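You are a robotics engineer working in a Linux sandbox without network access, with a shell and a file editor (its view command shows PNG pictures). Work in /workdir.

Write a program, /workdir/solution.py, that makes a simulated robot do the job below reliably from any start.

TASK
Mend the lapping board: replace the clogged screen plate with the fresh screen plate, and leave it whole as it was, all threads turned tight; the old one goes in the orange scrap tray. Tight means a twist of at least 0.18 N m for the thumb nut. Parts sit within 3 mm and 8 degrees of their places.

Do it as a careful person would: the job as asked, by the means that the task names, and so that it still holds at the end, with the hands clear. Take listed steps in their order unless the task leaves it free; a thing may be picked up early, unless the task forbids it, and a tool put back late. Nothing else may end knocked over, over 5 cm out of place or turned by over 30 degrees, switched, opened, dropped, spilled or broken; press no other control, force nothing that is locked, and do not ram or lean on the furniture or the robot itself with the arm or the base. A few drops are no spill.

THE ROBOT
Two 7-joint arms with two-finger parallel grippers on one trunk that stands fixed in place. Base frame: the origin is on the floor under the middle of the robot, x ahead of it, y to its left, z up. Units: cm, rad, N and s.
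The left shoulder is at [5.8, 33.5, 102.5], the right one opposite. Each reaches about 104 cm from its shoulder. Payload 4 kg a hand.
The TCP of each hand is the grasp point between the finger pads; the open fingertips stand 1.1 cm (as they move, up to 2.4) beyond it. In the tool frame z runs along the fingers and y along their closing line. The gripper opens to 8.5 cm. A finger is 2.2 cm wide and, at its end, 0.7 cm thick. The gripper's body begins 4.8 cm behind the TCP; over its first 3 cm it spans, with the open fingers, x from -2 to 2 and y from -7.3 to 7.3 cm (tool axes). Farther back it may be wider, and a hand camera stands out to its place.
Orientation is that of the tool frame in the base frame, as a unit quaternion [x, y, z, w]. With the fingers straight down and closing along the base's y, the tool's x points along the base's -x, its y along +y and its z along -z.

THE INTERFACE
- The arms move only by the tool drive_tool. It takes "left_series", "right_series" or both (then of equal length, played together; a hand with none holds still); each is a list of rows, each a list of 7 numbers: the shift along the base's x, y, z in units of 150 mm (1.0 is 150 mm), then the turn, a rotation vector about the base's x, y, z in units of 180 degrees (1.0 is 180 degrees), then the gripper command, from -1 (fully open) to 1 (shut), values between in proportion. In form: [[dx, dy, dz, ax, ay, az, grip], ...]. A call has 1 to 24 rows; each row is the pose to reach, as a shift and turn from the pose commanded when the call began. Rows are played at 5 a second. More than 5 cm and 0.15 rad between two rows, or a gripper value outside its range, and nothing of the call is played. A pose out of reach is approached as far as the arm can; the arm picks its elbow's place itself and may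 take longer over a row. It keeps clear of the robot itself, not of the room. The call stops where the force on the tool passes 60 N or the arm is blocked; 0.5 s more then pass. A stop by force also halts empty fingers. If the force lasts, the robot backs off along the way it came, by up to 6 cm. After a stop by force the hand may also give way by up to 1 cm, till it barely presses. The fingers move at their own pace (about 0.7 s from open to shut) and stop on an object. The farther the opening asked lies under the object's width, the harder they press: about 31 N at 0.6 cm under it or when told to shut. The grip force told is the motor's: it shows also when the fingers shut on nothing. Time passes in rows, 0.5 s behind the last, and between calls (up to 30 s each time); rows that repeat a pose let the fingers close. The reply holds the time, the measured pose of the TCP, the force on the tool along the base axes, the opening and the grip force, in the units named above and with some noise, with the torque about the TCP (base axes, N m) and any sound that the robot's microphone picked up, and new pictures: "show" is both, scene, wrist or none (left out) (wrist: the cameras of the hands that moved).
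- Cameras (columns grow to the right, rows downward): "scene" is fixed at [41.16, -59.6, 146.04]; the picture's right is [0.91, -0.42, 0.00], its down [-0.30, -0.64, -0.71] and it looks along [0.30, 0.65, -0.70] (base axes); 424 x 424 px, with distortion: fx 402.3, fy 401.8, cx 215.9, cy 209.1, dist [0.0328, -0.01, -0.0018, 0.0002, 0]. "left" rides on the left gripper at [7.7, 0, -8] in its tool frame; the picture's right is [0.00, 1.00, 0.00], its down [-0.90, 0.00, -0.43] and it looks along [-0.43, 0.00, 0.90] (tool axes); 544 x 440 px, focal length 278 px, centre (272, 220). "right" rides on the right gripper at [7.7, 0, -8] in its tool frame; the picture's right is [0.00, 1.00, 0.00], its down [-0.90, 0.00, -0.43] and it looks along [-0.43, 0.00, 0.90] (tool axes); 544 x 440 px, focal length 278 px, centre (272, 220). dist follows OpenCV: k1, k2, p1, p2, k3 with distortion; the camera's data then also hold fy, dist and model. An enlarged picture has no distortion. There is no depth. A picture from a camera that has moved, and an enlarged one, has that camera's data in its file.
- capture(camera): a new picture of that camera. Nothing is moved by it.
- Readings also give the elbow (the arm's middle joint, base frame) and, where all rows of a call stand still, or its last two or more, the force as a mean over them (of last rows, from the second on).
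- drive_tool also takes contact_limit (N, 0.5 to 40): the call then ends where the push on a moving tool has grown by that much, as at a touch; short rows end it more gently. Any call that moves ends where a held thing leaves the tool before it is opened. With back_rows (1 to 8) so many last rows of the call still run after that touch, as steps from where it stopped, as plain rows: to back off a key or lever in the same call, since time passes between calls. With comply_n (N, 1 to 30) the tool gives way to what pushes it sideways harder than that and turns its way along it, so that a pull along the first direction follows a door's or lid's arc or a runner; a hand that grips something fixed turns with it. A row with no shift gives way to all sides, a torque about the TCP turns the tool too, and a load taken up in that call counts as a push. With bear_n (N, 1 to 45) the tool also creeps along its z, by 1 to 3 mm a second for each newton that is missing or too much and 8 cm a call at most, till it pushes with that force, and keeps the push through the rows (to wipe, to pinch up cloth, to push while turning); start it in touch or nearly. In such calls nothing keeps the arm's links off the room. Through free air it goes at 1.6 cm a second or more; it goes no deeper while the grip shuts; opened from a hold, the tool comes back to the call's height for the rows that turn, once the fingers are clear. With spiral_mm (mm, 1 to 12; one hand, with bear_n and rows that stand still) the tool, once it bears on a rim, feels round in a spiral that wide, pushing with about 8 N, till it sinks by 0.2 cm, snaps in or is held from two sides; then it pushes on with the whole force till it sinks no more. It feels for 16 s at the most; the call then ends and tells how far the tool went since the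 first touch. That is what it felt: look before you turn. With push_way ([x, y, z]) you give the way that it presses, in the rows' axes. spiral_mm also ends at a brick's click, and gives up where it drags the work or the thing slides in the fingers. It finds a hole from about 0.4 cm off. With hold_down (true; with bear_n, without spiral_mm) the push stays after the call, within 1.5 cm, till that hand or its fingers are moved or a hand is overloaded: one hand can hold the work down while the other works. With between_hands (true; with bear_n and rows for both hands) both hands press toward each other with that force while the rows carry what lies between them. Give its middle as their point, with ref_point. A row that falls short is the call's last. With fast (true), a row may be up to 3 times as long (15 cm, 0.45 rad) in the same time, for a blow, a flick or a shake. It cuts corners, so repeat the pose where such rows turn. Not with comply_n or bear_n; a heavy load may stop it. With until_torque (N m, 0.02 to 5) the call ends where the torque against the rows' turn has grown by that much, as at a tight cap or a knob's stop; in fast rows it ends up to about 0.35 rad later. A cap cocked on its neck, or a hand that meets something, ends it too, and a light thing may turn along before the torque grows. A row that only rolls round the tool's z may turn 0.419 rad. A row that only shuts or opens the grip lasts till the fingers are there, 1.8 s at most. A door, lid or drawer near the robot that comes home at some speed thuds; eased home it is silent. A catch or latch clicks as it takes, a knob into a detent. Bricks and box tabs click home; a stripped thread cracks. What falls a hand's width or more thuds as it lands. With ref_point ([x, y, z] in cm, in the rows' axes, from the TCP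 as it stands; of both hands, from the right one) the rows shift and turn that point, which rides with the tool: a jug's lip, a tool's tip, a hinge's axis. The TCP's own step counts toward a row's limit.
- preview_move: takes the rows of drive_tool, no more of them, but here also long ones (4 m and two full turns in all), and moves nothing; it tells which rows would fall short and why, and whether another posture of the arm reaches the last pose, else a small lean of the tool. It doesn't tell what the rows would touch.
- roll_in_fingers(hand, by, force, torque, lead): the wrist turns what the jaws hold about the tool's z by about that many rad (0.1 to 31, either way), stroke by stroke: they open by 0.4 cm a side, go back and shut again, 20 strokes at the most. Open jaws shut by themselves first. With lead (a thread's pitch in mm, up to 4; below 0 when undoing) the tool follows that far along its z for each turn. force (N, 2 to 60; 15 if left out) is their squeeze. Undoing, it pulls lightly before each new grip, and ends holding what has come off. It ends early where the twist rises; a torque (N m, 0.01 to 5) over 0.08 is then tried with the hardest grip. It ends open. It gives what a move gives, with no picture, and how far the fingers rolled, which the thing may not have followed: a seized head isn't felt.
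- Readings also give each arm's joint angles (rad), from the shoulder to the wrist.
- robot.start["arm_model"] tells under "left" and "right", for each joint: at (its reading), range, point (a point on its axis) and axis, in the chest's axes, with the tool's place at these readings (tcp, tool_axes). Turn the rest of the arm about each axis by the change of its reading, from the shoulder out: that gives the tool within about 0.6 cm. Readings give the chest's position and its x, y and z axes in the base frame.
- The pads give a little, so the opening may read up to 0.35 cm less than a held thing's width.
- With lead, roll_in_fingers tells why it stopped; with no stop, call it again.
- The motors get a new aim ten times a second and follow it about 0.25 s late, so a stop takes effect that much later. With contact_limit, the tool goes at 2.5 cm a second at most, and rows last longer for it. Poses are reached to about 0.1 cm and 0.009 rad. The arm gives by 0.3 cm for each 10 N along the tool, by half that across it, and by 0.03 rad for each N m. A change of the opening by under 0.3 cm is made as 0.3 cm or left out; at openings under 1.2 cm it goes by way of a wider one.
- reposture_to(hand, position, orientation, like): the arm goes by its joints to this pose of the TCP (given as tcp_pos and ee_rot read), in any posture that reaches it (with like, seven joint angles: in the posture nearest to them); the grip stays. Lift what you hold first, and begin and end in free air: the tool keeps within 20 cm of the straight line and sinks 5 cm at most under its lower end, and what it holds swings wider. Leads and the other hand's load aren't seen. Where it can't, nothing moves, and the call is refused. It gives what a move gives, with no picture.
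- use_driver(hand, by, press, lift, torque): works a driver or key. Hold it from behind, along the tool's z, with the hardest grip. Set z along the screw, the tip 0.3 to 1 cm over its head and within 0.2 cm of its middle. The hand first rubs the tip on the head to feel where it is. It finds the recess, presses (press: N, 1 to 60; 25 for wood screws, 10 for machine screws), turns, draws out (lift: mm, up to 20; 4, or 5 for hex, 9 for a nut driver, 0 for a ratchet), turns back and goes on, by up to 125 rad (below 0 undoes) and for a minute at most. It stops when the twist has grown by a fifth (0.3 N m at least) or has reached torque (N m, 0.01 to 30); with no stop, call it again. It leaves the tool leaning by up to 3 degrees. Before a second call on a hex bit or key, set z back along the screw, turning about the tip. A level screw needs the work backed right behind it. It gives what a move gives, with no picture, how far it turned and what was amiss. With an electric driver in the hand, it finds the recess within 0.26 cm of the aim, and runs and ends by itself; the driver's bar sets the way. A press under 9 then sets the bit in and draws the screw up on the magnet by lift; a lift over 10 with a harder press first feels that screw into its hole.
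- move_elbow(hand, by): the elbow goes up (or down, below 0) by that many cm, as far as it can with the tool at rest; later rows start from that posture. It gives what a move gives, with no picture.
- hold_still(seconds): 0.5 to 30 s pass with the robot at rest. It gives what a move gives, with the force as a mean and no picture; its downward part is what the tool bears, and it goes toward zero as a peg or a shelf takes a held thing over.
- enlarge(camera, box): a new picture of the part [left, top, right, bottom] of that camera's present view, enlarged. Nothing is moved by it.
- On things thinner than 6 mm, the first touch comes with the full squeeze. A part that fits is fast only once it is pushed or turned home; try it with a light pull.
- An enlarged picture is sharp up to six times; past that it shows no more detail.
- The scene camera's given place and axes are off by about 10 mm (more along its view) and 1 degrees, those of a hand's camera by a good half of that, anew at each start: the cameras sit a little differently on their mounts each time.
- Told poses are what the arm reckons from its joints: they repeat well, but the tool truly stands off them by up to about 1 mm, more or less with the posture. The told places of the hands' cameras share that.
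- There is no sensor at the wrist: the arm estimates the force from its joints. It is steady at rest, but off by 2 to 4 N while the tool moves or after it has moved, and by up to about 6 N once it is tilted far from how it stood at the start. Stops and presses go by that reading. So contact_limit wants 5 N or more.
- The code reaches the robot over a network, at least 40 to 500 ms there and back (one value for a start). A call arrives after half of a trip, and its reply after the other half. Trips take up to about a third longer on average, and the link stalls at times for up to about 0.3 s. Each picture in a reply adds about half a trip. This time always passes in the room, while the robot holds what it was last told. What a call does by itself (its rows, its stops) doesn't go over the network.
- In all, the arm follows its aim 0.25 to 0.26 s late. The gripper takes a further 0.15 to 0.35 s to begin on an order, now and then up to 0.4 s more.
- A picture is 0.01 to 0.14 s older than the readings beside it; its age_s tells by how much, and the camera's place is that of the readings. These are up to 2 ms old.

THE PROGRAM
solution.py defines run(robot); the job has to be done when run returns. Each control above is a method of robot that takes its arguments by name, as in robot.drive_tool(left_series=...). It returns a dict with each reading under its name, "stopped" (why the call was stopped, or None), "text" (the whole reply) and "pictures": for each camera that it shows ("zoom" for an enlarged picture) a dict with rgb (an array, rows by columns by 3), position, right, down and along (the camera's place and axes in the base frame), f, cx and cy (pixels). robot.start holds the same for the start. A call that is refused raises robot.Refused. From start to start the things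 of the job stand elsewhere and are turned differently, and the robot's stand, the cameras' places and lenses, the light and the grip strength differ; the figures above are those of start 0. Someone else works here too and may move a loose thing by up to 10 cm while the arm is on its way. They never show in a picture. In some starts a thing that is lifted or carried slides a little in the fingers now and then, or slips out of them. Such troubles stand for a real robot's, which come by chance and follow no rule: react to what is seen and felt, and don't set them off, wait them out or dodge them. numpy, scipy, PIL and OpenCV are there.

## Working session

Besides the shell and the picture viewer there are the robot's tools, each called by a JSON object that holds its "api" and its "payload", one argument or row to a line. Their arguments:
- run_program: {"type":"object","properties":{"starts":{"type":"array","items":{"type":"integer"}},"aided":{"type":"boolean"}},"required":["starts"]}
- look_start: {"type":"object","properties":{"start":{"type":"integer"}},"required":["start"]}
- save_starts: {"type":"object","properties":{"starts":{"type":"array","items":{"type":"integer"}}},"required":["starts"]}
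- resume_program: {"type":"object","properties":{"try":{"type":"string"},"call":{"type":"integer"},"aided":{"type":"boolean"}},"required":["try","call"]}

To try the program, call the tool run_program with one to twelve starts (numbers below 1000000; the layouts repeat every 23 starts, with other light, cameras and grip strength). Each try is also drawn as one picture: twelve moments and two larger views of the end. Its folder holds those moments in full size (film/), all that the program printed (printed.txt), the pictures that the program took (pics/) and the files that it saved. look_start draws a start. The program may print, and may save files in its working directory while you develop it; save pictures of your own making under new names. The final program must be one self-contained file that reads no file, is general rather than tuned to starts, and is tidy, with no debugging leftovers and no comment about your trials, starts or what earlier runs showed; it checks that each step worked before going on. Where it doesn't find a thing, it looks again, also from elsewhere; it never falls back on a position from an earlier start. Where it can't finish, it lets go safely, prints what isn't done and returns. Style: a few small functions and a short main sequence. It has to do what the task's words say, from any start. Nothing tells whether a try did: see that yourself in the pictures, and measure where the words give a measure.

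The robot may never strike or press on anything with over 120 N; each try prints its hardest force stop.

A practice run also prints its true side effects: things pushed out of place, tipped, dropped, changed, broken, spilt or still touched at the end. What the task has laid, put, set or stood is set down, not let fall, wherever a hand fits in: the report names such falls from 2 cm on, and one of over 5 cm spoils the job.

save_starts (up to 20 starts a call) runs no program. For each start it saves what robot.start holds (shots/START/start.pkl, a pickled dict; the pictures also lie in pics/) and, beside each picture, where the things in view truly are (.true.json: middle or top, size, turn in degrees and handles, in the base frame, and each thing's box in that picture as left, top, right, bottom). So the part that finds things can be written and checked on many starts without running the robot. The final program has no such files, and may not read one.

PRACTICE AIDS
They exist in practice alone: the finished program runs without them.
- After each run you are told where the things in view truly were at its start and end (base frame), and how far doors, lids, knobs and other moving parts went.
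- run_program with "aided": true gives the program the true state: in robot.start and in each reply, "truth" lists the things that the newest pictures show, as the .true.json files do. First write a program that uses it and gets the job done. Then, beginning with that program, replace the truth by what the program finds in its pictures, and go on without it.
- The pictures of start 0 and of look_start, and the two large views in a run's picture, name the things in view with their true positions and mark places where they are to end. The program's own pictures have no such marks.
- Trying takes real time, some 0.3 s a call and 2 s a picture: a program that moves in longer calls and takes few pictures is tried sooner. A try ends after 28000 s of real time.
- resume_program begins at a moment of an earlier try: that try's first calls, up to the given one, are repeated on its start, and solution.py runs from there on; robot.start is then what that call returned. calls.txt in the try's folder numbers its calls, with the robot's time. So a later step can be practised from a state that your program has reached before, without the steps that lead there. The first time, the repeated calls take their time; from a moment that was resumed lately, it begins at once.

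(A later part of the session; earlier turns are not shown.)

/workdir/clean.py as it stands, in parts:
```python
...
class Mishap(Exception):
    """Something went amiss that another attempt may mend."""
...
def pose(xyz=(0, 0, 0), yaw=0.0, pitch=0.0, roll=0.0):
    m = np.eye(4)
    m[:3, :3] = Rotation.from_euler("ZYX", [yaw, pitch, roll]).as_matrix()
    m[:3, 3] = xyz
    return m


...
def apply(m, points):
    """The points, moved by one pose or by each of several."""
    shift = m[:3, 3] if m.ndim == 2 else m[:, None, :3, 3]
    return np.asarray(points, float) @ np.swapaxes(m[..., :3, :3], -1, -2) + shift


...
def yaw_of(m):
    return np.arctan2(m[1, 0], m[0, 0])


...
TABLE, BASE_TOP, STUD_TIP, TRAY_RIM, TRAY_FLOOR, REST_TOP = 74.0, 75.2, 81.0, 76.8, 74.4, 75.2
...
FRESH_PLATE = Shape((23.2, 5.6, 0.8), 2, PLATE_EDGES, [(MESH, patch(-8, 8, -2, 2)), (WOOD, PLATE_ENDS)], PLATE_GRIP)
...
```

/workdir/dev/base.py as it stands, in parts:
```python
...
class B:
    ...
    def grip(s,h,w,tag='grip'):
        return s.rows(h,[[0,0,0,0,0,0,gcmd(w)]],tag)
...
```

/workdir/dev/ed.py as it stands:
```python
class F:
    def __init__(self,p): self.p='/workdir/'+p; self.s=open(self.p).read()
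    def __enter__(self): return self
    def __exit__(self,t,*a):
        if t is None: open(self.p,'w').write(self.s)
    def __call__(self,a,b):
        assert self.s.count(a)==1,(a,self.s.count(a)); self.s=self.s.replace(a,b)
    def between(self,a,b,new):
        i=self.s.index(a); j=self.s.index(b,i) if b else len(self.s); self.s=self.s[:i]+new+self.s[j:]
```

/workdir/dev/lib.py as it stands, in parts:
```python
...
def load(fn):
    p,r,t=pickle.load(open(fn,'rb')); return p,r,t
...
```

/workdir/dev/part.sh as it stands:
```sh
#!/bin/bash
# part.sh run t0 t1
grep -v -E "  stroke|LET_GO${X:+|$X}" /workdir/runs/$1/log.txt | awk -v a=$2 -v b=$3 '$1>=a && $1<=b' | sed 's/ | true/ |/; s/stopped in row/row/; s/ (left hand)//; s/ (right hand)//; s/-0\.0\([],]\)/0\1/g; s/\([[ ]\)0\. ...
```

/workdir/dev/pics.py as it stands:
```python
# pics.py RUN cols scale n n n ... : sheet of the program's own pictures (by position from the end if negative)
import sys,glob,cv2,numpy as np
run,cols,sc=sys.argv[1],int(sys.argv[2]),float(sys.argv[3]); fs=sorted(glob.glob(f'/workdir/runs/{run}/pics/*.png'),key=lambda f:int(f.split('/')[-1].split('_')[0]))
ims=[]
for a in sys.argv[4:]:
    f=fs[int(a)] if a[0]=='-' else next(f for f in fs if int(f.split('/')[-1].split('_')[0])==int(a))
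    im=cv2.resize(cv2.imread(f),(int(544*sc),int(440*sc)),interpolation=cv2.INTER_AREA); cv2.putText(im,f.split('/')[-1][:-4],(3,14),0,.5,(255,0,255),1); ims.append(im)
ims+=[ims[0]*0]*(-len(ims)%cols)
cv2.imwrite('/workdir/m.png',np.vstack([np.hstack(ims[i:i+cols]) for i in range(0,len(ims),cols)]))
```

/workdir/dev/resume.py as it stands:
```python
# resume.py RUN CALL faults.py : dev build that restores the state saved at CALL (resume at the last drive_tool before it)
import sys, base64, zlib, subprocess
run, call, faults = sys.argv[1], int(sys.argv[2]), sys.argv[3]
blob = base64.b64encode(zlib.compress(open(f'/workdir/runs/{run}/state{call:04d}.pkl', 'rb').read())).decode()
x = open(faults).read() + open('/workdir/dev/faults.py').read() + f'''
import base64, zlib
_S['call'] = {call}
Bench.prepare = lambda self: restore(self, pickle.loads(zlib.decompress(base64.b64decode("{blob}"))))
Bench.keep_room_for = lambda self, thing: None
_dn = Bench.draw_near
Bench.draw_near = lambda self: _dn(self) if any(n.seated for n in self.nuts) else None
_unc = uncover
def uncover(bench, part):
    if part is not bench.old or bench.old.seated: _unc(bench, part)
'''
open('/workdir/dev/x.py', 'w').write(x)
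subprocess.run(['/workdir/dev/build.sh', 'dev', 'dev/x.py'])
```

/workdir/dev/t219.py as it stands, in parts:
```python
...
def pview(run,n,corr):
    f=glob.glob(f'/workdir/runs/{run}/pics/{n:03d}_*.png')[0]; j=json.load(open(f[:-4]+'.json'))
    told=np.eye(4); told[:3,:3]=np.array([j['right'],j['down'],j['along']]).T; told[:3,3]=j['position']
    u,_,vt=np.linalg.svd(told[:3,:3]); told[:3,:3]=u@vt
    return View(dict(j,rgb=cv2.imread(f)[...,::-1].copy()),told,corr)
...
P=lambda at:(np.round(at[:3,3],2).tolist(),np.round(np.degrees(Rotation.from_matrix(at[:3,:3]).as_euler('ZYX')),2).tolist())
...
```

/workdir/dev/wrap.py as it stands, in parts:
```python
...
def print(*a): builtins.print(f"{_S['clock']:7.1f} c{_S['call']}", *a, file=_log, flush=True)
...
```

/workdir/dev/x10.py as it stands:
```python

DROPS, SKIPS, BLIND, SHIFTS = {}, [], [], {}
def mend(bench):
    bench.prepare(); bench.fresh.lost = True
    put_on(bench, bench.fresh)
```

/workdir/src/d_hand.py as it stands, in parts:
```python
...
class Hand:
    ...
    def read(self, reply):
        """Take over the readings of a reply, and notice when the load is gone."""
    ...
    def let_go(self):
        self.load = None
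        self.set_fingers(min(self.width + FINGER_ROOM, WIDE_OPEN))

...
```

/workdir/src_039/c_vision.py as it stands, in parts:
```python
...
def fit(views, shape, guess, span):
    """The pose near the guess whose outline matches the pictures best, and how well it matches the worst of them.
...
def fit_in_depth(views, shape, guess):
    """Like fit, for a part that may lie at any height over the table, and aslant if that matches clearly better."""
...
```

```bash
cd /workdir; X='search' W=220 dev/part.sh 042_start219 0 1900 | cut -c1-175
```

```text
  709.7 c286 LOOK_FOR ['fresh screen plate']
  718.2 c290   fit1 FRESH_PLATE 0.64 [70.83,10.88,76.37] [74.7,0,0] d=[-0.58,0.31,-0.63] [0,0,-0.5] | [71.3,11.1,79.2] yaw -106.0 tilt 13
  720.8 c292   deep27 FRESH_PLATE 0.67 [70.82,11.28,75.65] [76.8,9.4,5.0] 9.9s 
  720.8 c292 MOUNT ['fresh screen plate']
  720.8 c292   plan fresh screen plate left [-0.54,0,1.02] [0,20.1,0] 0.0s
  735.2 c294   fit28 FRESH_PLATE 0.67 [69.7,12.18,75.66] [74.9,9.5,4.7] d=[0.61,1.3,0] [0,0,-1.9] | [71.3,11.1,79.2] yaw -106.0 tilt 13
  744.6 c299    stop left [69.85,11.78,81.71] F [2.2,0.2,-0.1] w 7.0 row 12: contact
  746.0 c300    stop left [69.8,11.8,81.71] F [4.1,1.1,-0.8] w 7.05 row 3: contact
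  746.0 c300 Trying again: the fingers met something above the fresh screen plate.
  746.0 c300 MOUNT ['fresh screen plate']
  746.0 c300   plan fresh screen plate left [0.82,0,1.1] [180.0,11.5,0] 0.0s
  755.3 c304   fit29 FRESH_PLATE 0.56 [69.42,11.29,75.82] [74.7,9.6,4.6] d=[-0.95,0.03,0] [0,0,-0.2] | [71.4,11.1,79.2] yaw -107.0 tilt 13
  764.7 c309    stop left [69.87,12.16,81.61] F [4.0,0.1,-0.5] w 7.05 row 11: contact
  766.1 c310    stop left [69.81,12.15,81.6] F [3.1,0.3,0.1] w 7.05 row 3: contact
  766.1 c310 Trying again: the fingers met something above the fresh screen plate.
  766.1 c310 MOUNT ['fresh screen plate']
  766.1 c310 PARK ['fresh screen plate']
  766.1 c310   plan fresh screen plate left [-0.82,0,1.1] [0,11.5,0] 0.0s
  775.3 c314   fit30 FRESH_PLATE 0.69 [69.57,11.69,75.75] [74.8,9.6,4.6] d=[0.44,-0.04,0] [0,0,0] | [71.5,11.1,79.2] yaw -108.0 tilt 13
  780.6 c316    stop left [69.69,11.05,81.62] F [2.0,1.8,-0.9] w 7.05 row 12: contact
  782.0 c317    stop left [69.6,11.02,81.6] F [2.6,1.7,-0.5] w 7.0 row 3: contact
  782.0 c317 Trying again: the fingers met something above the fresh screen plate.
  782.0 c317 LOOK_FOR ['fresh screen plate']
  791.8 c322   fit31 FRESH_PLATE 0.62 [71.34,11.23,77.44] [74.0,0,0] d=[-0.31,0.24,0.44] [0,0,1.3] | [71.6,11.1,79.2] yaw -108.0 tilt 13
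  794.5 c324   deep57 FRESH_PLATE 0.70 [71.68,11.09,79.23] [72.2,-12.6,9.6] 9.6s 
  794.5 c324 MOUNT ['fresh screen plate']
  794.5 c324   plan fresh screen plate right [0.27,0,0.93] [180.0,28.6,0] 0.0s
  813.5 c328   fit58 FRESH_PLATE 0.69 [71.54,11.04,79.23] [72.1,-12.6,9.6] d=[-0.09,0.12,0] [0,0,-0.1] | [71.6,11.1,79.2] yaw -108.0 tilt 13
  822.6 c332 TAKE ['fresh screen plate','[0.7,0,-0.75] [180.0,28.6,0]']
  822.6 c333   fit59 FRESH_PLATE 0.66 [71.56,11.04,79.25] [72.1,-13.4,9.5] d=[0.01,-0.06,0.03] [0,-0.7,0.3] | [71.5,11.1,79.2] yaw -108.0 tilt 13
  822.6 c333   -> right [71.67,11.03,80.24] [-114.1,40.8,-12.3] w 5.65 gf 30.9 stretch 68.1
  826.0 c334    stop right [71.63,11.02,82.77] F [-0.7,-2.6,-4.3] w 5.65 row 10: contact
  827.6 c335    stop right [71.6,11.03,82.81] F [-0.3,-1.8,-4.0] w 5.65 row 4: contact
  830.6 c336    stop right [71.72,11.01,80.26] F [-0.1,-2.4,-0.3] w 5.65 row 8: contact
  832.0 c337   -> [71.72,11.01,80.25] [-113.7,40.8,-12.2] [0.255,1.244,-0.293,0.789,-0.522,0.873,1.22]
  832.0 c337 Trying again: the fresh screen plate would not come up.
  832.0 c337 MOUNT ['fresh screen plate']
  832.0 c337   plan fresh screen plate right [-1.86,0,1.02] [0,-20.1,0] 0.0s
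  841.9 c341   fit60 FRESH_PLATE 0.60 [71.62,11.2,79.29] [72.5,-12.7,9.4] d=[0.18,-0.01,0] [0,0,0.2] | [71.6,11.1,79.2] yaw -107.0 tilt 13
  850.9 c345 TAKE ['fresh screen plate','[1.4,0,-1.65] [0,20.1,0]']
  850.9 c346   fit61 FRESH_PLATE 0.62 [71.72,11.07,79.36] [72.7,-12.6,9.4] d=[-0.07,-0.11,0.11] [0,0.2,0.2] | [71.6,11.1,79.2] yaw -108.0 tilt 13
  850.9 c346   -> right [71.17,9.17,79.9] [68.7,-32.6,10.9] w 5.65 gf 30.1 stretch 69.7
  860.6 c348    TEXT ['right hand out of reach,approached as far as the arm can: row 16 (row 16: joint 6 at its end (1 is at the shoulder); short by 0.4 cm and 0.07 rad)']
  861.6 c349    TEXT ['right hand out of reach,approached as far as the arm can: row 1 (row 1: joint 6 at its end (1 is at the shoulder); short by 0.1 cm and 0.07 rad)']
  862.7 c350    TEXT ['right hand out of reach,approached as far as the arm can: row 1 (row 1: joint 6 at its end (1 is at the shoulder); short by 0.1 cm and 0.052 rad)']
  863.6 c351    TEXT ['right hand out of reach,approached as far as the arm can: row 1 (row 1: joint 6 at its end (1 is at the shoulder); short by 0.2 cm and 0.052 rad)']
  864.9 c352    TEXT ['right hand out of reach,approached as far as the arm can: row 2 (row 2: joint 6 at its end (1 is at the shoulder); short by 0.1 cm and 0.087 rad)']
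  865.9 c353    TEXT ['right hand out of reach,approached as far as the arm can: row 1 (row 1: joint 6 at its end (1 is at the shoulder); short by 0.3 cm and 0.052 rad)']
  865.9 c353 Trying again: the right arm falls short.
  865.9 c353 MOUNT ['fresh screen plate']
  865.9 c353 PARK ['fresh screen plate']
  866.9 c354   spot fresh screen plate [55.5,-40.0,74.8] [-97.5,0,0]
  870.4 c356   fit62 FRESH_PLATE 0.52 [55.51,-40.09,83.81] [-97.4,0,0.2] d=[0.06,0,-0.07] [0,-0.2,0] | [55.5,-39.9,83.8] yaw 83.0 tilt 9
  870.4 c356 seen fresh screen plate hand-frame [0.03,0,-0.08] [0,-0.2,0]
  881.9 c361    stop right [55.8,-38.04,76.24] F [-0.4,-1.1,1.1] w 5.65 row 23: contact
  883.2 c362    stop right [55.77,-38.04,76.23] F [-0.7,-1.2,0.1] w 5.65 row 3: contact
  884.6 c363   -> [55.78,-38.04,76.24] [-97.4,-20.1,-0.2]
  887.8 c366   fit63 FRESH_PLATE 0.70 [55.51,-39.69,74.8] [-97.7,0,0] d=[-0.26,-0.04,0] [0,0,-0.3] | [55.5,-39.7,74.4] yaw 82.0 tilt 0
  887.8 c366   plan fresh screen plate right [-0.27,0,1.55] [0,28.6,0] 0.0s
  891.1 c368   fit64 FRESH_PLATE 0.76 [55.56,-39.69,74.8] [-97.7,0,0] d=[-0.01,0.05,0] [0,0,0.1] | [55.5,-39.7,74.4] yaw 82.0 tilt 0
  904.7 c374 TAKE ['fresh screen plate','[0.99,0,-1.23] [0,-28.6,0]']
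  904.7 c375   fit65 FRESH_PLATE 0.84 [55.49,-39.75,74.72] [-97.6,0.2,-0.3] d=[0.07,-0.01,-0.08] [0,0.2,0.1] | [55.5,-39.7,74.4] yaw 82.0 tilt 0
  904.7 c375   -> right [55.56,-39.41,76.35] [-97.9,28.7,-0.3] w 5.6 gf 31.2 stretch 52.2
  915.1 c378   fit66 BOARD 0.81 [71.59,11.31,75.2] [-107.1,0,0] d=[0.08,-0.02,0] [0,0,0.1] | [71.5,11.3,77.5] yaw -107.0 tilt 0
  915.1 c379   fit67 FRESH_PLATE 0.87 [60.82,16.87,84.3] [162.9,0.3,0.3] d=[0.06,0.01,-0.1] [0,0.2,0.1] | [60.9,16.8,84.0] yaw -17.0 tilt 1
  915.1 c379 seen fresh screen plate hand-frame [0.1,0.01,-0.06] [0,0.2,0.1]
  920.2 c381   fit68 STUD 0.63 [74.52,20.88,81.0] [-17.1,0,0] d=[-0.01,0.01,0] [0,0,0] 
  922.2 c383   fit69 FRESH_PLATE 0.69 [71.43,11.36,83.29] [-107.3,0.3,0] d=[0.03,0,-0.01] [0,0.3,0] | [71.5,11.4,83.0] yaw 73.0 tilt 0
  922.2 c383 seen fresh screen plate hand-frame [0.03,0,0] [0,0.3,0]
  925.4 c385 HANGS_UP []
  927.6 c387   fit70 FRESH_PLATE 0.81 [71.57,11.36,80.61] [-107.3,-0.1,-0.2] d=[-0.02,0,-0.04] [0,0,0] | [71.6,11.3,80.4] yaw 73.0 tilt 1
  927.6 c387 seen fresh screen plate hand-frame [0,0,-0.05] [0,0,0]
  927.6 c387   -> in fresh screen plate [71.57,11.36,80.61] [-107.3,-0.1,-0.2] hand [71.68,11.71,82.31] [-107.5,28.1,-0.2]
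  931.5 c388    stop right [71.72,11.66,78.56] F [-0.6,-2.6,0.4] w 5.6 row 12: contact
  932.8 c389   -> [71.72,11.66,78.56] [-107.5,28.2,-0.1]
  936.3 c392   fit71 BOARD 0.90 [71.56,11.38,75.2] [-107.1,0,0] d=[-0.05,-0.04,0] [0,0,0] | [71.5,11.3,77.5] yaw -107.0 tilt 0
  936.3 c393   fit72 FRESH_PLATE 0.86 [71.63,11.34,77.0] [-107.2,0,0] d=[0.02,0.08,0] [0,0,-0.1] | [71.6,11.3,76.6] yaw 73.0 tilt 0
  936.3 c393 The board is mended.
  942.9 c395 joints left [-0.04,0.16,-0.37,0.36,-0.5,1.15,-1.52] [0.56,1.28,0.59,1.85,0.02,1.68,1.71]
  942.9 c395 joints right [-0.9,0.16,-0.62,0.22,-0.9,0.73,-1.99] [1.2,1.27,1.02,1.86,0.58,2.07,1.9]
  942.9 c395 END cpu 29
```

```bash
cd /workdir; cat dev/t_deep.py; cat dev/deepcases.py; grep -n "def fit_in_depth" -A14 src/c_vision.py; grep -h " deep" runs/0[34]*/log.txt | awk '{print $4}' | sort | uniq -c
```

```text
import sys,glob,pickle
exec(open('/workdir/dev/lib.py').read())
for f in sorted(glob.glob('/workdir/src/[d-e]_*.py')): exec(compile(open(f).read(),f,'exec'))
from multiprocessing import Pool
cv2.setNumThreads(1)
def one(c):
    run,name,g,a,b,old=c
    v1,_,_=loadfit(run,a); v2,_,_=loadfit(run,b); _,s,d=loadfit(run,g); views=[v1,v2]
    kind=next((k for k,l in LIES.items() if s in l),s); t=Thing('x',kind)
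    fits=[(*fit_in_depth(views,sh,at),sh) for sh,at in ways_to_lie(t,d['guess'])]
    at,score,shape=max(fits,key=lambda f:f[1]); nm=next(k for k,v in globals().items() if v is shape and k.isupper())
    m58,m72=(np.mean([share_found(v,ring(r,0),at) for v in views]) for r in (.58,.72))
    e=np.degrees(Rotation.from_matrix(at[:3,:3]).as_euler('ZYX'))
    return f"{run[1:3]}_{run[9:]} {g} old {old:.2f} -> {nm} {score:.2f} {np.round(at[:3,3],1).tolist()} p{e[1]:.0f} r{e[2]:.0f} "+(f"mesh {m58:.2f}/{m72:.2f} " if not shape.long else '')+(f"tint {share_tinted(v1,shape,at):.2f}/{share_tinted(v2,shape,at):.2f} " if shape.tints else '')+('alike ' if all(look_alike(v,shape,at) for v in views) else '')+(' '.join(f'{f[1]:.2f}' for f in fits) if len(fits)>1 else '')
cases=[c for c in pickle.load(open('/workdir/dev/deepcases.pkl','rb')) if any(k in c[1] for k in sys.argv[1:])]
with Pool(2) as p:
    for l in p.imap(one,cases): print(l.replace(', ',','),flush=True)
import glob,re,pickle
cases=[]
for f in sorted(glob.glob('runs/02*_start*/log.txt')):
    run=f.split('/')[1]; L=open(f).read().split('\n'); last=None
    for i,l in enumerate(L):
        m=re.search(r' c(\d+)\s+fit(\d+) (\w+)\* ',l)
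        if m and m.group(1)!=last:
            last=m.group(1); n=int(m.group(2))
            if re.search(r'fit%d %s\* '%(n+1,m.group(3)),L[i+1]) and re.search(r'fit%d %s 0'%(n+2,m.group(3)),L[i+2]):
                sc=max(float(x) for k in L[i:i+16] for x in re.findall(r'\* (0\.\d+)',k))
                cases.append((run,m.group(3),n,n+2,n+3,sc))
        m=re.search(r' c(\d+)\s+deep(\d+) (\w+) (0\.\d+)',l)
        if m and m.group(1)!=last:
            last=m.group(1); n=int(m.group(2)); cases.append((run,m.group(3),n,n-1,n,float(m.group(4))))
pickle.dump(cases,open('dev/deepcases.pkl','wb'))
import collections; print(len(cases),collections.Counter(c[1] for c in cases))
157:def fit_in_depth(views, shape, guess):
158-    """Like fit, for a part that may lie at any height over the table, and aslant if that matches clearly better."""
159-    best, pitch = (guess, 0.0), 0.15 if shape.long else 0.45
160-    for roll, aslant in ((0, False), (0, True), (-0.3, True), (0.3, True), (-0.6, True), (0.6, True)):
161-        at = guess @ pose(roll=roll)
162-        for span in ((1.2, 1.2, 1.8, 0.15, pitch, 0.08), (0.4, 0.4, 0.5, 0.15, pitch / 3, 0.02)):
163-            at, _ = fit(views, shape, at, np.multiply(span, (1, 1, 1, aslant, aslant, 1)))
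164-        score = min(fit([view], shape, at, (0.15, 0.15, 0.35, 0, 0, 0.01))[1] for view in views)
165-        possible = at[2, 2] > 0.65 and apply(at, (0, shape.grip.y, -shape.size[2]))[2] > TABLE - 0.5
166-        if possible and score > best[1] + 0.05:
167-            best = at, score
168-    return best
169-
170-
171-# ---------------------------------------------------------------- searching
      6 CLAMP
      3 COLLAR
     10 FENCE
     10 FENCE_ON_EDGE
      8 FRESH_PLATE
      7 NUT
     10 OVERTURNED_FENCE
      7 OVERTURNED_NUT
```

```bash
cd /workdir; sed -i "s#runs/02\*_start#runs/0[234]*_start#" dev/deepcases.py; python3 dev/deepcases.py; nproc; (time timeout 560 python3 dev/t_deep.py PLATE FENCE > /tmp/deep_old.txt) 2>&1 | tail -8; cat /tmp/deep_old.txt | cut -c1-150
```

```text
132 Counter({'CLAMP': 65, 'FENCE': 22, 'NUT': 21, 'COLLAR': 11, 'FRESH_PLATE': 9, 'OLD_PLATE': 4})
2

real	9m20.010s
user	0m0.604s
sys	0m0.133s
21_71 5 old 0.78 -> OLD_PLATE 0.79 [64.6,7.7,76.0] p1 r-23 tint 0.80/0.72 
21_71 29 old 0.77 -> FRESH_PLATE 0.82 [78.9,39.0,75.9] p0 r0 tint 0.82/0.80 
21_71 61 old 0.73 -> FENCE 0.74 [58.5,18.4,75.4] p0 r14 tint 0.72/0.67 0.74 0.46 0.50 0.43 0.40 0.39
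22_100 230 old 0.44 -> OVERTURNED_FENCE 0.70 [67.0,8.9,76.7] p0 r-20 tint 0.72/0.65 0.51 0.36 0.70 0.32 0.00 0.23
22_100 247 old 0.46 -> OVERTURNED_FENCE 0.80 [67.0,8.9,76.7] p-0 r-20 tint 0.86/0.76 0.46 0.72 0.45 0.80 0.34 0.28
22_100 264 old 0.38 -> OVERTURNED_FENCE 0.77 [67.0,8.9,76.8] p-0 r-20 tint 0.74/0.73 0.38 0.59 0.42 0.77 0.45 0.34
22_100 281 old 0.39 -> OVERTURNED_FENCE 0.42 [67.5,5.9,79.4] p2 r-20 tint 0.43/0.34 0.41 0.29 0.42 0.26 0.22 0.27
22_100 298 old 0.57 -> OVERTURNED_FENCE 0.57 [59.0,9.0,76.7] p-7 r-15 tint 0.02/0.02 0.55 0.47 0.57 0.42 0.48 0.43
22_100 317 old 0.54 -> OVERTURNED_FENCE 0.74 [67.0,8.9,76.7] p-0 r-20 tint 0.71/0.65 0.56 0.38 0.74 0.40 0.00 0.00
22_103 238 old 0.77 -> FENCE 0.80 [57.7,16.6,75.3] p-1 r15 tint 0.88/0.81 0.80 0.42 0.65 0.39 0.38 0.38
22_97 342 old 0.72 -> FENCE 0.72 [57.7,-2.1,75.4] p0 r15 tint 0.92/0.87 0.72 0.47 0.58 0.44 0.42 0.45
23_129 35 old 0.67 -> FENCE 0.79 [69.8,1.8,79.0] p-1 r1 tint 0.84/0.74 0.79 0.46 0.66 0.42 0.42 0.40
24_129 56 old 0.78 -> FENCE 0.83 [57.1,2.7,75.3] p0 r14 tint 0.79/0.73 0.83 0.49 0.63 0.46 0.29 0.29
25_137 50 old 0.72 -> OLD_PLATE 0.74 [66.7,9.1,77.0] p0 r0 tint 0.83/0.81 
25_139 39 old 0.74 -> FENCE 0.79 [67.7,8.6,78.9] p0 r0 tint 0.81/0.76 0.79 0.42 0.68 0.45 0.51 0.47
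25_139 74 old 0.62 -> OLD_PLATE 0.74 [67.6,8.6,76.9] p0 r0 tint 0.76/0.76 
27_181 50 old 0.78 -> OLD_PLATE 0.77 [67.8,-8.7,76.9] p0 r0 tint 0.81/0.83 
29_123 121 old 0.63 -> OVERTURNED_FENCE 0.68 [56.4,-41.1,75.7] p0 r0 tint 0.72/0.75 0.00 0.00 0.68 0.42 0.00 0.46
29_123 281 old 0.63 -> OVERTURNED_FENCE 0.69 [56.4,-41.1,75.7] p0 r0 tint 0.72/0.76 0.39 0.00 0.69 0.45 0.39 0.45
29_123 440 old 0.58 -> OVERTURNED_FENCE 0.72 [53.3,-50.0,75.7] p0 r0 tint 0.70/0.76 0.47 0.49 0.72 0.46 0.36 0.39
29_123 599 old 0.63 -> OVERTURNED_FENCE 0.69 [54.4,-49.7,75.7] p0 r0 tint 0.69/0.76 0.00 0.30 0.69 0.35 0.00 0.35
```

```bash
cd /workdir; cat > /tmp/e.py <<'E'
from ed import F
with F('src/c_vision.py') as r:
    r('''    for roll, aslant in ((0, False), (0, True), (-0.3, True), (0.3, True), (-0.6, True), (0.6, True)):
        at = guess @ pose(roll=roll)
''','''    rolled = [guess @ pose(roll=roll) for roll in (0, -0.3, 0.3, -0.6, 0.6)]
    on_a_stud = [pose((*guess[:2, 3], STUD_TIP - 1.3), yaw_of(guess), slope) for slope in (-0.2, 0.2) if shape.long]
    body = np.vstack([shape.edges[:, :3], (0, shape.grip.y, -shape.size[2])])
    for at in (guess, *rolled, *on_a_stud):
        aslant = at is not guess
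''')
    r('''apply(at, (0, shape.grip.y, -shape.size[2]))[2] > TABLE - 0.5''','''apply(at, body)[:, 2].min() > TABLE - 0.6''')
E
PYTHONPATH=dev python3 /tmp/e.py; (time timeout 500 python3 dev/t_deep.py PLATE) 2>&1 | cut -c1-150
cat > dev/t219b.py <<'E'
exec(open('/workdir/dev/t219.py').read().split("run='039")[0]); run='039_start219'
L=pickle.load(open('/workdir/runs/039_start219/state0286.pkl','rb'))['hands'][0][0]
for a,b in ((347,349),(360,362),(366,368)):
    vs=[pview(run,a,L),pview(run,b,L)]
    g,s=fit(vs[:1],FRESH_PLATE,pose((70.8,11,77),np.radians(75)),(1.6,1.6,2.2,0,0,0.2))
    at,s2=fit_in_depth(vs,FRESH_PLATE,g); print(a,P(g),round(s,2),'->',P(at),round(s2,2))
E
python3 dev/t219b.py
```

```text
21_71 5 old 0.78 -> OLD_PLATE 0.79 [64.6,7.7,76.0] p1 r-23 tint 0.80/0.72 
21_71 29 old 0.77 -> FRESH_PLATE 0.82 [78.9,39.0,75.9] p0 r0 tint 0.82/0.80 
25_137 50 old 0.72 -> OLD_PLATE 0.74 [66.7,9.1,77.0] p0 r0 tint 0.83/0.81 
25_139 74 old 0.62 -> OLD_PLATE 0.74 [67.6,8.6,76.9] p0 r0 tint 0.76/0.76 
27_181 50 old 0.78 -> OLD_PLATE 0.77 [67.8,-8.7,76.9] p0 r0 tint 0.81/0.83 
30_177 309 old 0.84 -> FRESH_PLATE 0.84 [68.3,21.3,75.9] p0 r-26 tint 0.68/0.57 
30_177 340 old 0.83 -> FRESH_PLATE 0.83 [68.4,21.8,75.7] p-0 r-22 tint 0.89/0.88 
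30_177 370 old 0.78 -> FRESH_PLATE 0.78 [65.6,21.8,75.7] p0 r-22 tint 0.07/0.09 
30_177 397 old 0.84 -> FRESH_PLATE 0.84 [68.4,21.8,75.8] p-0 r-23 tint 0.88/0.88 
31_177 27 old 0.84 -> FRESH_PLATE 0.84 [68.3,21.3,76.0] p-1 r-27 tint 0.90/0.68 
33_199 81 old 0.77 -> FRESH_PLATE 0.77 [73.4,35.9,75.9] p0 r0 tint 0.87/0.63 
42_219 27 old 0.67 -> FRESH_PLATE 0.86 [71.3,11.1,79.5] p-13 r-0 tint 0.92/0.77 
42_219 57 old 0.70 -> FRESH_PLATE 0.70 [71.7,11.1,79.2] p-13 r10 tint 0.90/0.76 

real	1m34.705s
user	2m33.859s
sys	0m18.037s
347 ([70.66, 11.05, 76.49], [76.91, 0.0, 0.0]) 0.59 -> ([71.09, 11.22, 79.56], [75.73, -12.81, -0.34]) 0.84
360 ([70.79, 10.98, 76.43], [74.91, 0.0, 0.0]) 0.61 -> ([71.15, 11.23, 79.55], [75.21, -12.58, -0.13]) 0.84
366 ([70.81, 11.03, 76.47], [74.87, 0.0, 0.0]) 0.6 -> ([71.17, 11.22, 79.56], [75.14, -12.72, -0.17]) 0.84
```

```bash
cd /workdir; cat > /tmp/e.py <<'E'
from ed import F
with F('src/e_job.py') as r:
    r('''            hand.let_go()
            raise Mishap(f"the {thing.name} would not come up")''','''            hand.let_go()
            thing.lost = True
            raise Mishap(f"the {thing.name} would not come up")''')
E
PYTHONPATH=dev python3 /tmp/e.py; python3 dev/resume.py 039_start219 286 dev/x10.py; sed -n '276,287p' runs/039_start219/calls.txt
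```

```text
1378 clean.py
276 693.3 s drive_tool
277 694.7 s drive_tool
278 697.2 s drive_tool
279 698.8 s drive_tool
280 700.2 s drive_tool
281 700.5 s enlarge
282 702.7 s drive_tool
283 704.2 s drive_tool
284 706.4 s drive_tool
285 708.4 s drive_tool
286 709.7 s drive_tool
287 711.6 s drive_tool
```

{"api": "resume_program", "payload": {
  "try": "039_start219",
  "call": 286,
  "aided": true
}}

```text
start 219: the program ran to its end; ended at 925 s after 95 calls; force stops 0; side effects: none; picture: runs/043_start219/film.png
truly, at the start (base frame, cm): lapping board middle [71.5, 11.3, 77.5], turned -107.0 degrees; fresh screen plate middle [77.6, 37.7, 75.6], turned -17.0 degrees; guide fence middle [71.5, 11.3, 78.0], turned -107.0 degrees; screen clamp middle [74.5, 20.9, 77.6], turned -107.0 degrees; nylon collar middle [74.5, 20.9, 79.4], turned -107.0 degrees; screen clamp middle [68.6, 1.8, 77.6], turned -107.0 degrees; nylon collar middle [68.6, 1.8, 79.4], turned -107.0 degrees; thumb nut middle [74.5, 20.9, 80.5], turned -107.0 degrees; thumb nut middle [68.6, 1.8, 80.5], turned -107.0 degrees; clogged screen plate middle [71.5, 11.3, 76.6], turned -107.0 degrees; orange scrap tray top [69.5, -20.0, 74.4], turned -90.0 degrees; scrap tray middle [69.5, -20.0, 75.4], turned -90.0 degrees; wax band pattern middle [64.9, -38.7, 76.3], turned -90.0 degrees; wax signet pattern middle [69.5, -38.7, 76.4], turned -90.0 degrees; wax band pattern middle [64.9, -42.9, 76.3], turned -90.0 degrees; wax bezel pattern middle [74.1, -38.7, 76.6], turned -90.0 degrees
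truly, at the end (base frame, cm): lapping board middle [71.5, 11.3, 77.5], turned -107.0 degrees; fresh screen plate middle [71.6, 11.3, 76.6], turned -107.0 degrees; guide fence middle [58.8, 16.1, 74.5], turned -113.0 degrees; screen clamp middle [83.0, 11.1, 74.6], turned -105.0 degrees; nylon collar middle [63.9, 32.6, 74.4], turned -114.0 degrees; screen clamp middle [71.1, -8.5, 74.6], turned -90.0 degrees; nylon collar middle [64.9, -7.0, 74.4], turned -113.0 degrees; thumb nut middle [70.0, 30.5, 74.7], turned 72.0 degrees; thumb nut middle [58.1, -2.5, 74.7], turned 58.0 degrees; clogged screen plate middle [69.2, -20.1, 74.8], turned 180.0 degrees; orange scrap tray top [69.5, -20.0, 74.4], turned -90.0 degrees; wax band pattern middle [64.9, -42.9, 76.3], turned -90.0 degrees; wax band pattern middle [64.9, -38.7, 76.3], turned -90.0 degrees; wax signet pattern middle [69.5, -42.9, 76.4], turned -90.0 degrees; wax signet pattern middle [69.5, -38.7, 76.4], turned -90.0 degrees; pattern block middle [69.5, -45.0, 74.8], turned -90.0 degrees
```

```bash
cd /workdir; X='search' W=220 dev/part.sh $(ls runs | tail -1) 0 1900 | cut -c1-175
```

```text
  709.7 c286 LOOK_FOR ['fresh screen plate']
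  718.3 c290   fit1 FRESH_PLATE 0.64 [70.8,10.87,76.33] [74.7,0,0] d=[-0.59,0.33,-0.67] [0,0,-0.5] | [71.3,11.1,79.2] yaw -106.0 tilt 13
  721.0 c292   deep35 FRESH_PLATE 0.86 [71.31,11.06,79.52] [73.9,-12.9,-0.6] 13.1s 
  721.0 c292 MOUNT ['fresh screen plate']
  721.0 c292   plan fresh screen plate left [-0.82,0,1.1] [0,11.5,0] 0.0s
  738.5 c294   fit36 FRESH_PLATE 0.82 [71.27,11.01,79.51] [73.8,-12.9,-0.6] d=[-0.06,0.03,0] [0,0,-0.1] | [71.3,11.1,79.2] yaw -106.0 tilt 13
  750.1 c300 TAKE ['fresh screen plate','[1.05,0,-0.91] [0,-11.5,0]']
  750.1 c301   fit37 FRESH_PLATE 0.75 [71.26,11.0,79.48] [73.8,-12.8,-0.4] d=[-0.03,0.02,-0.03] [0,0.2,0.2] | [71.3,11.1,79.2] yaw -106.0 tilt 13
  750.1 c301   -> left [70.97,9.98,80.39] [73.6,-1.6,-0.3] w 5.6 gf 31.1 stretch 69.7
  752.3 c302    stop left [70.86,10.01,80.46] F [2.1,1.8,-3.3] w 5.6 row 4: contact
  753.7 c303    stop left [71.0,9.95,80.39] F [0.7,1.8,-1.9] w 5.6 row 1: contact
  755.0 c304   -> [70.92,10.03,80.4] [73.5,-1.5,-0.8]
  755.0 c304 Trying again: the fresh screen plate would not come up.
  755.0 c304 LOOK_FOR ['fresh screen plate']
  765.1 c309   fit38 FRESH_PLATE 0.62 [70.76,10.85,76.42] [74.9,0,0] d=[-0.62,0.47,-0.58] [0,0,-0.3] | [71.2,11.2,79.2] yaw -106.0 tilt 13
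  767.9 c311   deep72 FRESH_PLATE 0.86 [71.28,11.06,79.55] [73.9,-12.8,-0.5] 12.8s 
  767.9 c311 MOUNT ['fresh screen plate']
  767.9 c311   plan fresh screen plate left [1.2,0,1.13] [180.0,0,0] 0.0s
  785.1 c313   fit73 FRESH_PLATE 0.82 [71.25,11.12,79.56] [74.0,-12.8,-0.5] d=[0.05,0.05,0] [0,0,0.1] | [71.2,11.2,79.2] yaw -106.0 tilt 13
  796.6 c319 TAKE ['fresh screen plate','[1.21,0,-1.18] [-180.0,0,0]']
  796.6 c320   fit74 FRESH_PLATE 0.78 [71.3,11.1,79.46] [73.9,-13.4,-0.4] d=[-0.03,-0.02,-0.1] [0,-0.6,-0.4] | [71.3,11.1,79.2] yaw -106.0 tilt 13
  796.6 c320   -> left [71.52,12.0,80.98] [-105.7,12.8,0.5] w 5.6 gf 30.7 stretch 70.1
  799.8 c321    stop left [71.5,11.98,83.1] F [-0.9,3.2,-4.0] w 5.6 row 9: contact
  801.3 c322    stop left [71.46,11.99,83.13] F [-0.4,2.5,-6.2] w 5.6 row 3: contact
  804.8 c324   -> [71.52,12.0,80.77] [-105.5,12.8,0.4]
  804.8 c324 Trying again: the fresh screen plate would not come up.
  804.8 c324 LOOK_FOR ['fresh screen plate']
  813.8 c329   fit75 FRESH_PLATE 0.63 [70.82,10.89,76.41] [74.8,0,0] d=[-0.67,0.34,-0.59] [0,0,-0.4] | [71.3,11.1,79.2] yaw -106.0 tilt 13
  816.5 c331   deep109 FRESH_PLATE 0.87 [71.32,11.06,79.51] [74.1,-12.8,-0.3] 13.8s 
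  816.5 c331 MOUNT ['fresh screen plate']
  816.5 c331 PARK ['fresh screen plate']
  816.5 c331   plan fresh screen plate left [-0.11,0,0.92] [0,34.4,0] 0.0s
  834.9 c333   fit110 FRESH_PLATE 0.86 [71.29,11.02,79.5] [74.2,-12.8,-0.4] d=[-0.05,0.01,0] [0,0,0.1] | [71.3,11.1,79.2] yaw -106.0 tilt 13
  846.6 c339 TAKE ['fresh screen plate','[0.61,0,-0.72] [0,-34.4,0]']
  846.6 c340   fit111 FRESH_PLATE 0.81 [71.3,10.99,79.48] [74.1,-12.8,-0.4] d=[-0.04,0.02,-0.01] [0,0,0.3] | [71.3,11.1,79.2] yaw -106.0 tilt 13
  846.6 c340   -> left [71.24,10.72,80.39] [73.6,21.5,-0.3] w 5.6 gf 30.9 stretch 69.8
  851.2 c341   spot fresh screen plate [55.5,32.5,74.8] [75.0,0,0]
  854.0 c343   fit112 FRESH_PLATE 0.69 [55.48,32.47,83.96] [75.2,0.1,0.2] d=[-0.02,0,0.05] [0,-0.2,0] | [55.5,32.5,83.6] yaw -104.0 tilt 0
  854.0 c343 seen fresh screen plate hand-frame [-0.04,0,0.03] [0,-0.2,0]
  865.4 c348    stop left [55.45,32.42,76.29] F [2.2,-1.2,-0.9] w 5.6 row 23: contact
  866.7 c349    stop left [55.45,32.42,76.28] F [2.5,-0.9,-1.3] w 5.6 row 2: contact
  868.0 c350   -> [55.45,32.42,76.28] [75.3,34.6,0.1]
  871.6 c353   fit113 FRESH_PLATE 0.87 [55.48,32.54,74.8] [75.5,0,0] d=[0.05,0,0] [0,0,0.2] | [55.4,32.6,74.4] yaw -105.0 tilt 0
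  871.6 c353   plan fresh screen plate left [-1.2,0,1.25] [0,0,0] 0.0s
  874.6 c355   fit114 FRESH_PLATE 0.85 [55.53,32.5,74.8] [75.4,0,0] d=[-0.03,-0.06,0] [0,0,-0.1] | [55.4,32.6,74.4] yaw -105.0 tilt 0
  884.1 c358 TAKE ['fresh screen plate','[1.18,0,-1.32] [0,0,0]']
  884.1 c359   fit115 FRESH_PLATE 0.83 [55.52,32.49,74.75] [75.4,0.1,0.3] d=[-0.01,-0.01,-0.05] [0,0.1,0.1] | [55.5,32.6,74.4] yaw -104.0 tilt 0
  884.1 c359   -> left [55.22,31.36,76.12] [75.3,0,0.3] w 5.6 gf 30.5 stretch 49.8
  894.1 c362   fit116 BOARD 0.97 [71.61,11.31,75.2] [-107.1,0,0] d=[0.07,0,0] [0,0,0.1] | [71.5,11.3,77.5] yaw -107.0 tilt 0
  894.1 c363   fit117 FRESH_PLATE 0.82 [66.28,15.12,88.88] [162.9,0,0.3] d=[-0.01,0.02,-0.01] [0,-0.2,0.2] | [66.2,15.2,88.5] yaw -17.0 tilt 0
  894.1 c363 seen fresh screen plate hand-frame [-0.01,0.02,-0.01] [0,-0.2,0.2]
  899.5 c365   fit118 STUD 0.59 [68.63,1.7,81.0] [-17.1,0,0] d=[-0.03,-0.06,0] [0,0,0] 
  901.6 c367   fit119 FRESH_PLATE 0.82 [71.51,11.22,83.29] [73.0,0.3,-0.1] d=[0,0,-0.05] [0,0.4,0] | [71.5,11.3,83.0] yaw -107.0 tilt 0
  901.6 c367 seen fresh screen plate hand-frame [0,0,-0.05] [0,0.4,0]
  907.7 c371 HANGS_UP []
  909.9 c373   fit120 FRESH_PLATE 0.75 [71.53,11.2,80.66] [73.0,0.5,0.4] d=[0,0,-0.03] [0,0.3,0] | [71.5,11.3,80.4] yaw -107.0 tilt 0
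  909.9 c373 seen fresh screen plate hand-frame [0,0,-0.03] [0,0.3,0]
  909.9 c373   -> in fresh screen plate [71.53,11.2,80.66] [73.0,0.5,0.4] hand [71.21,10.08,82.06] [72.8,0,0.4]
  913.7 c374    stop left [71.24,10.1,78.32] F [1.7,2.0,-0.1] w 5.6 row 12: contact
  915.1 c375   -> [71.24,10.1,78.32] [72.8,0,0.4]
  918.3 c378   fit121 BOARD 0.95 [71.57,11.34,75.2] [-107.1,0,0] d=[-0.08,-0.01,0] [0,0,-0.1] | [71.5,11.3,77.5] yaw -107.0 tilt 0
  918.3 c379   fit122 FRESH_PLATE 0.89 [71.56,11.24,77.0] [-107.2,0,0] d=[0.1,0.02,0] [0,0,-0.1] | [71.6,11.3,76.6] yaw -107.0 tilt 0
  918.3 c379 The board is mended.
  925.0 c381 joints left [-0.57,0.15,-0.45,0.36,-0.29,0.67,-1.62] [0.57,1.21,0.57,1.85,0.19,1.66,2.19]
  925.0 c381 joints right [-0.03,0.16,0.28,1.85,-0.05,1.14,0.67] [-0.03,0.16,0.28,1.85,-0.05,1.14,0.67]
  925.0 c381 END cpu 52
```

```bash
cd /workdir; ls runs/039_start221/pics | grep png | sed 's/.png//; s/_zoom//' | tr '\n' ' '
```

```text
000_left 000_right 000_scene 004_right 008_left 010_right 013_left 018 021 023 026 028 034 036 039 041 044 049 050 085 089 097 100 101 108 112 122 126 127 158 162 169 171 172 180 183 189 192 193 197 200 210 214 215 223 226 235 240 241 245 248 258 262 263 270 274 276 286 287 292 297 300 302 304 314 315 317 324 327 328 330 332 342 343 347 358 363_right 365 367 370 377 380 387 389 397 402_right 404 406 408 416 419 420 423 432 436_left 438 440 443 444 451 454 459 466 476 478 479 486 489 491 493 503 504 506 511 514 515 517 527 528 532 540 545_right 547 549 551 558 562_right 564 567 569 573 576 586 588 596 599 600 602 609 610 614 618 621 622 623 625 627 637 638 640 647 650 651 652 654 663 664 666 673 677 678 679 681 690 691 693 694 719 720 724 729 732 733 734 736 745 746 748 754 757 758 759 761 771 772 774 775 799 800 804_left 806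 808 811_left 815_right 817_right 819 820 
```

```bash
cd /workdir; python3 dev/pics.py 039_start221 7 0.42 347 358 363 365 367 370 377 380 387 389 397 402 404 406 408 416 419 423 432 436 438 443 444 451 454 459 466 476 479 486 489 493 503 504 506 517 527 528 532 540 545 547 551 558 562 564 569 573 576
```

```text
(no output)
```

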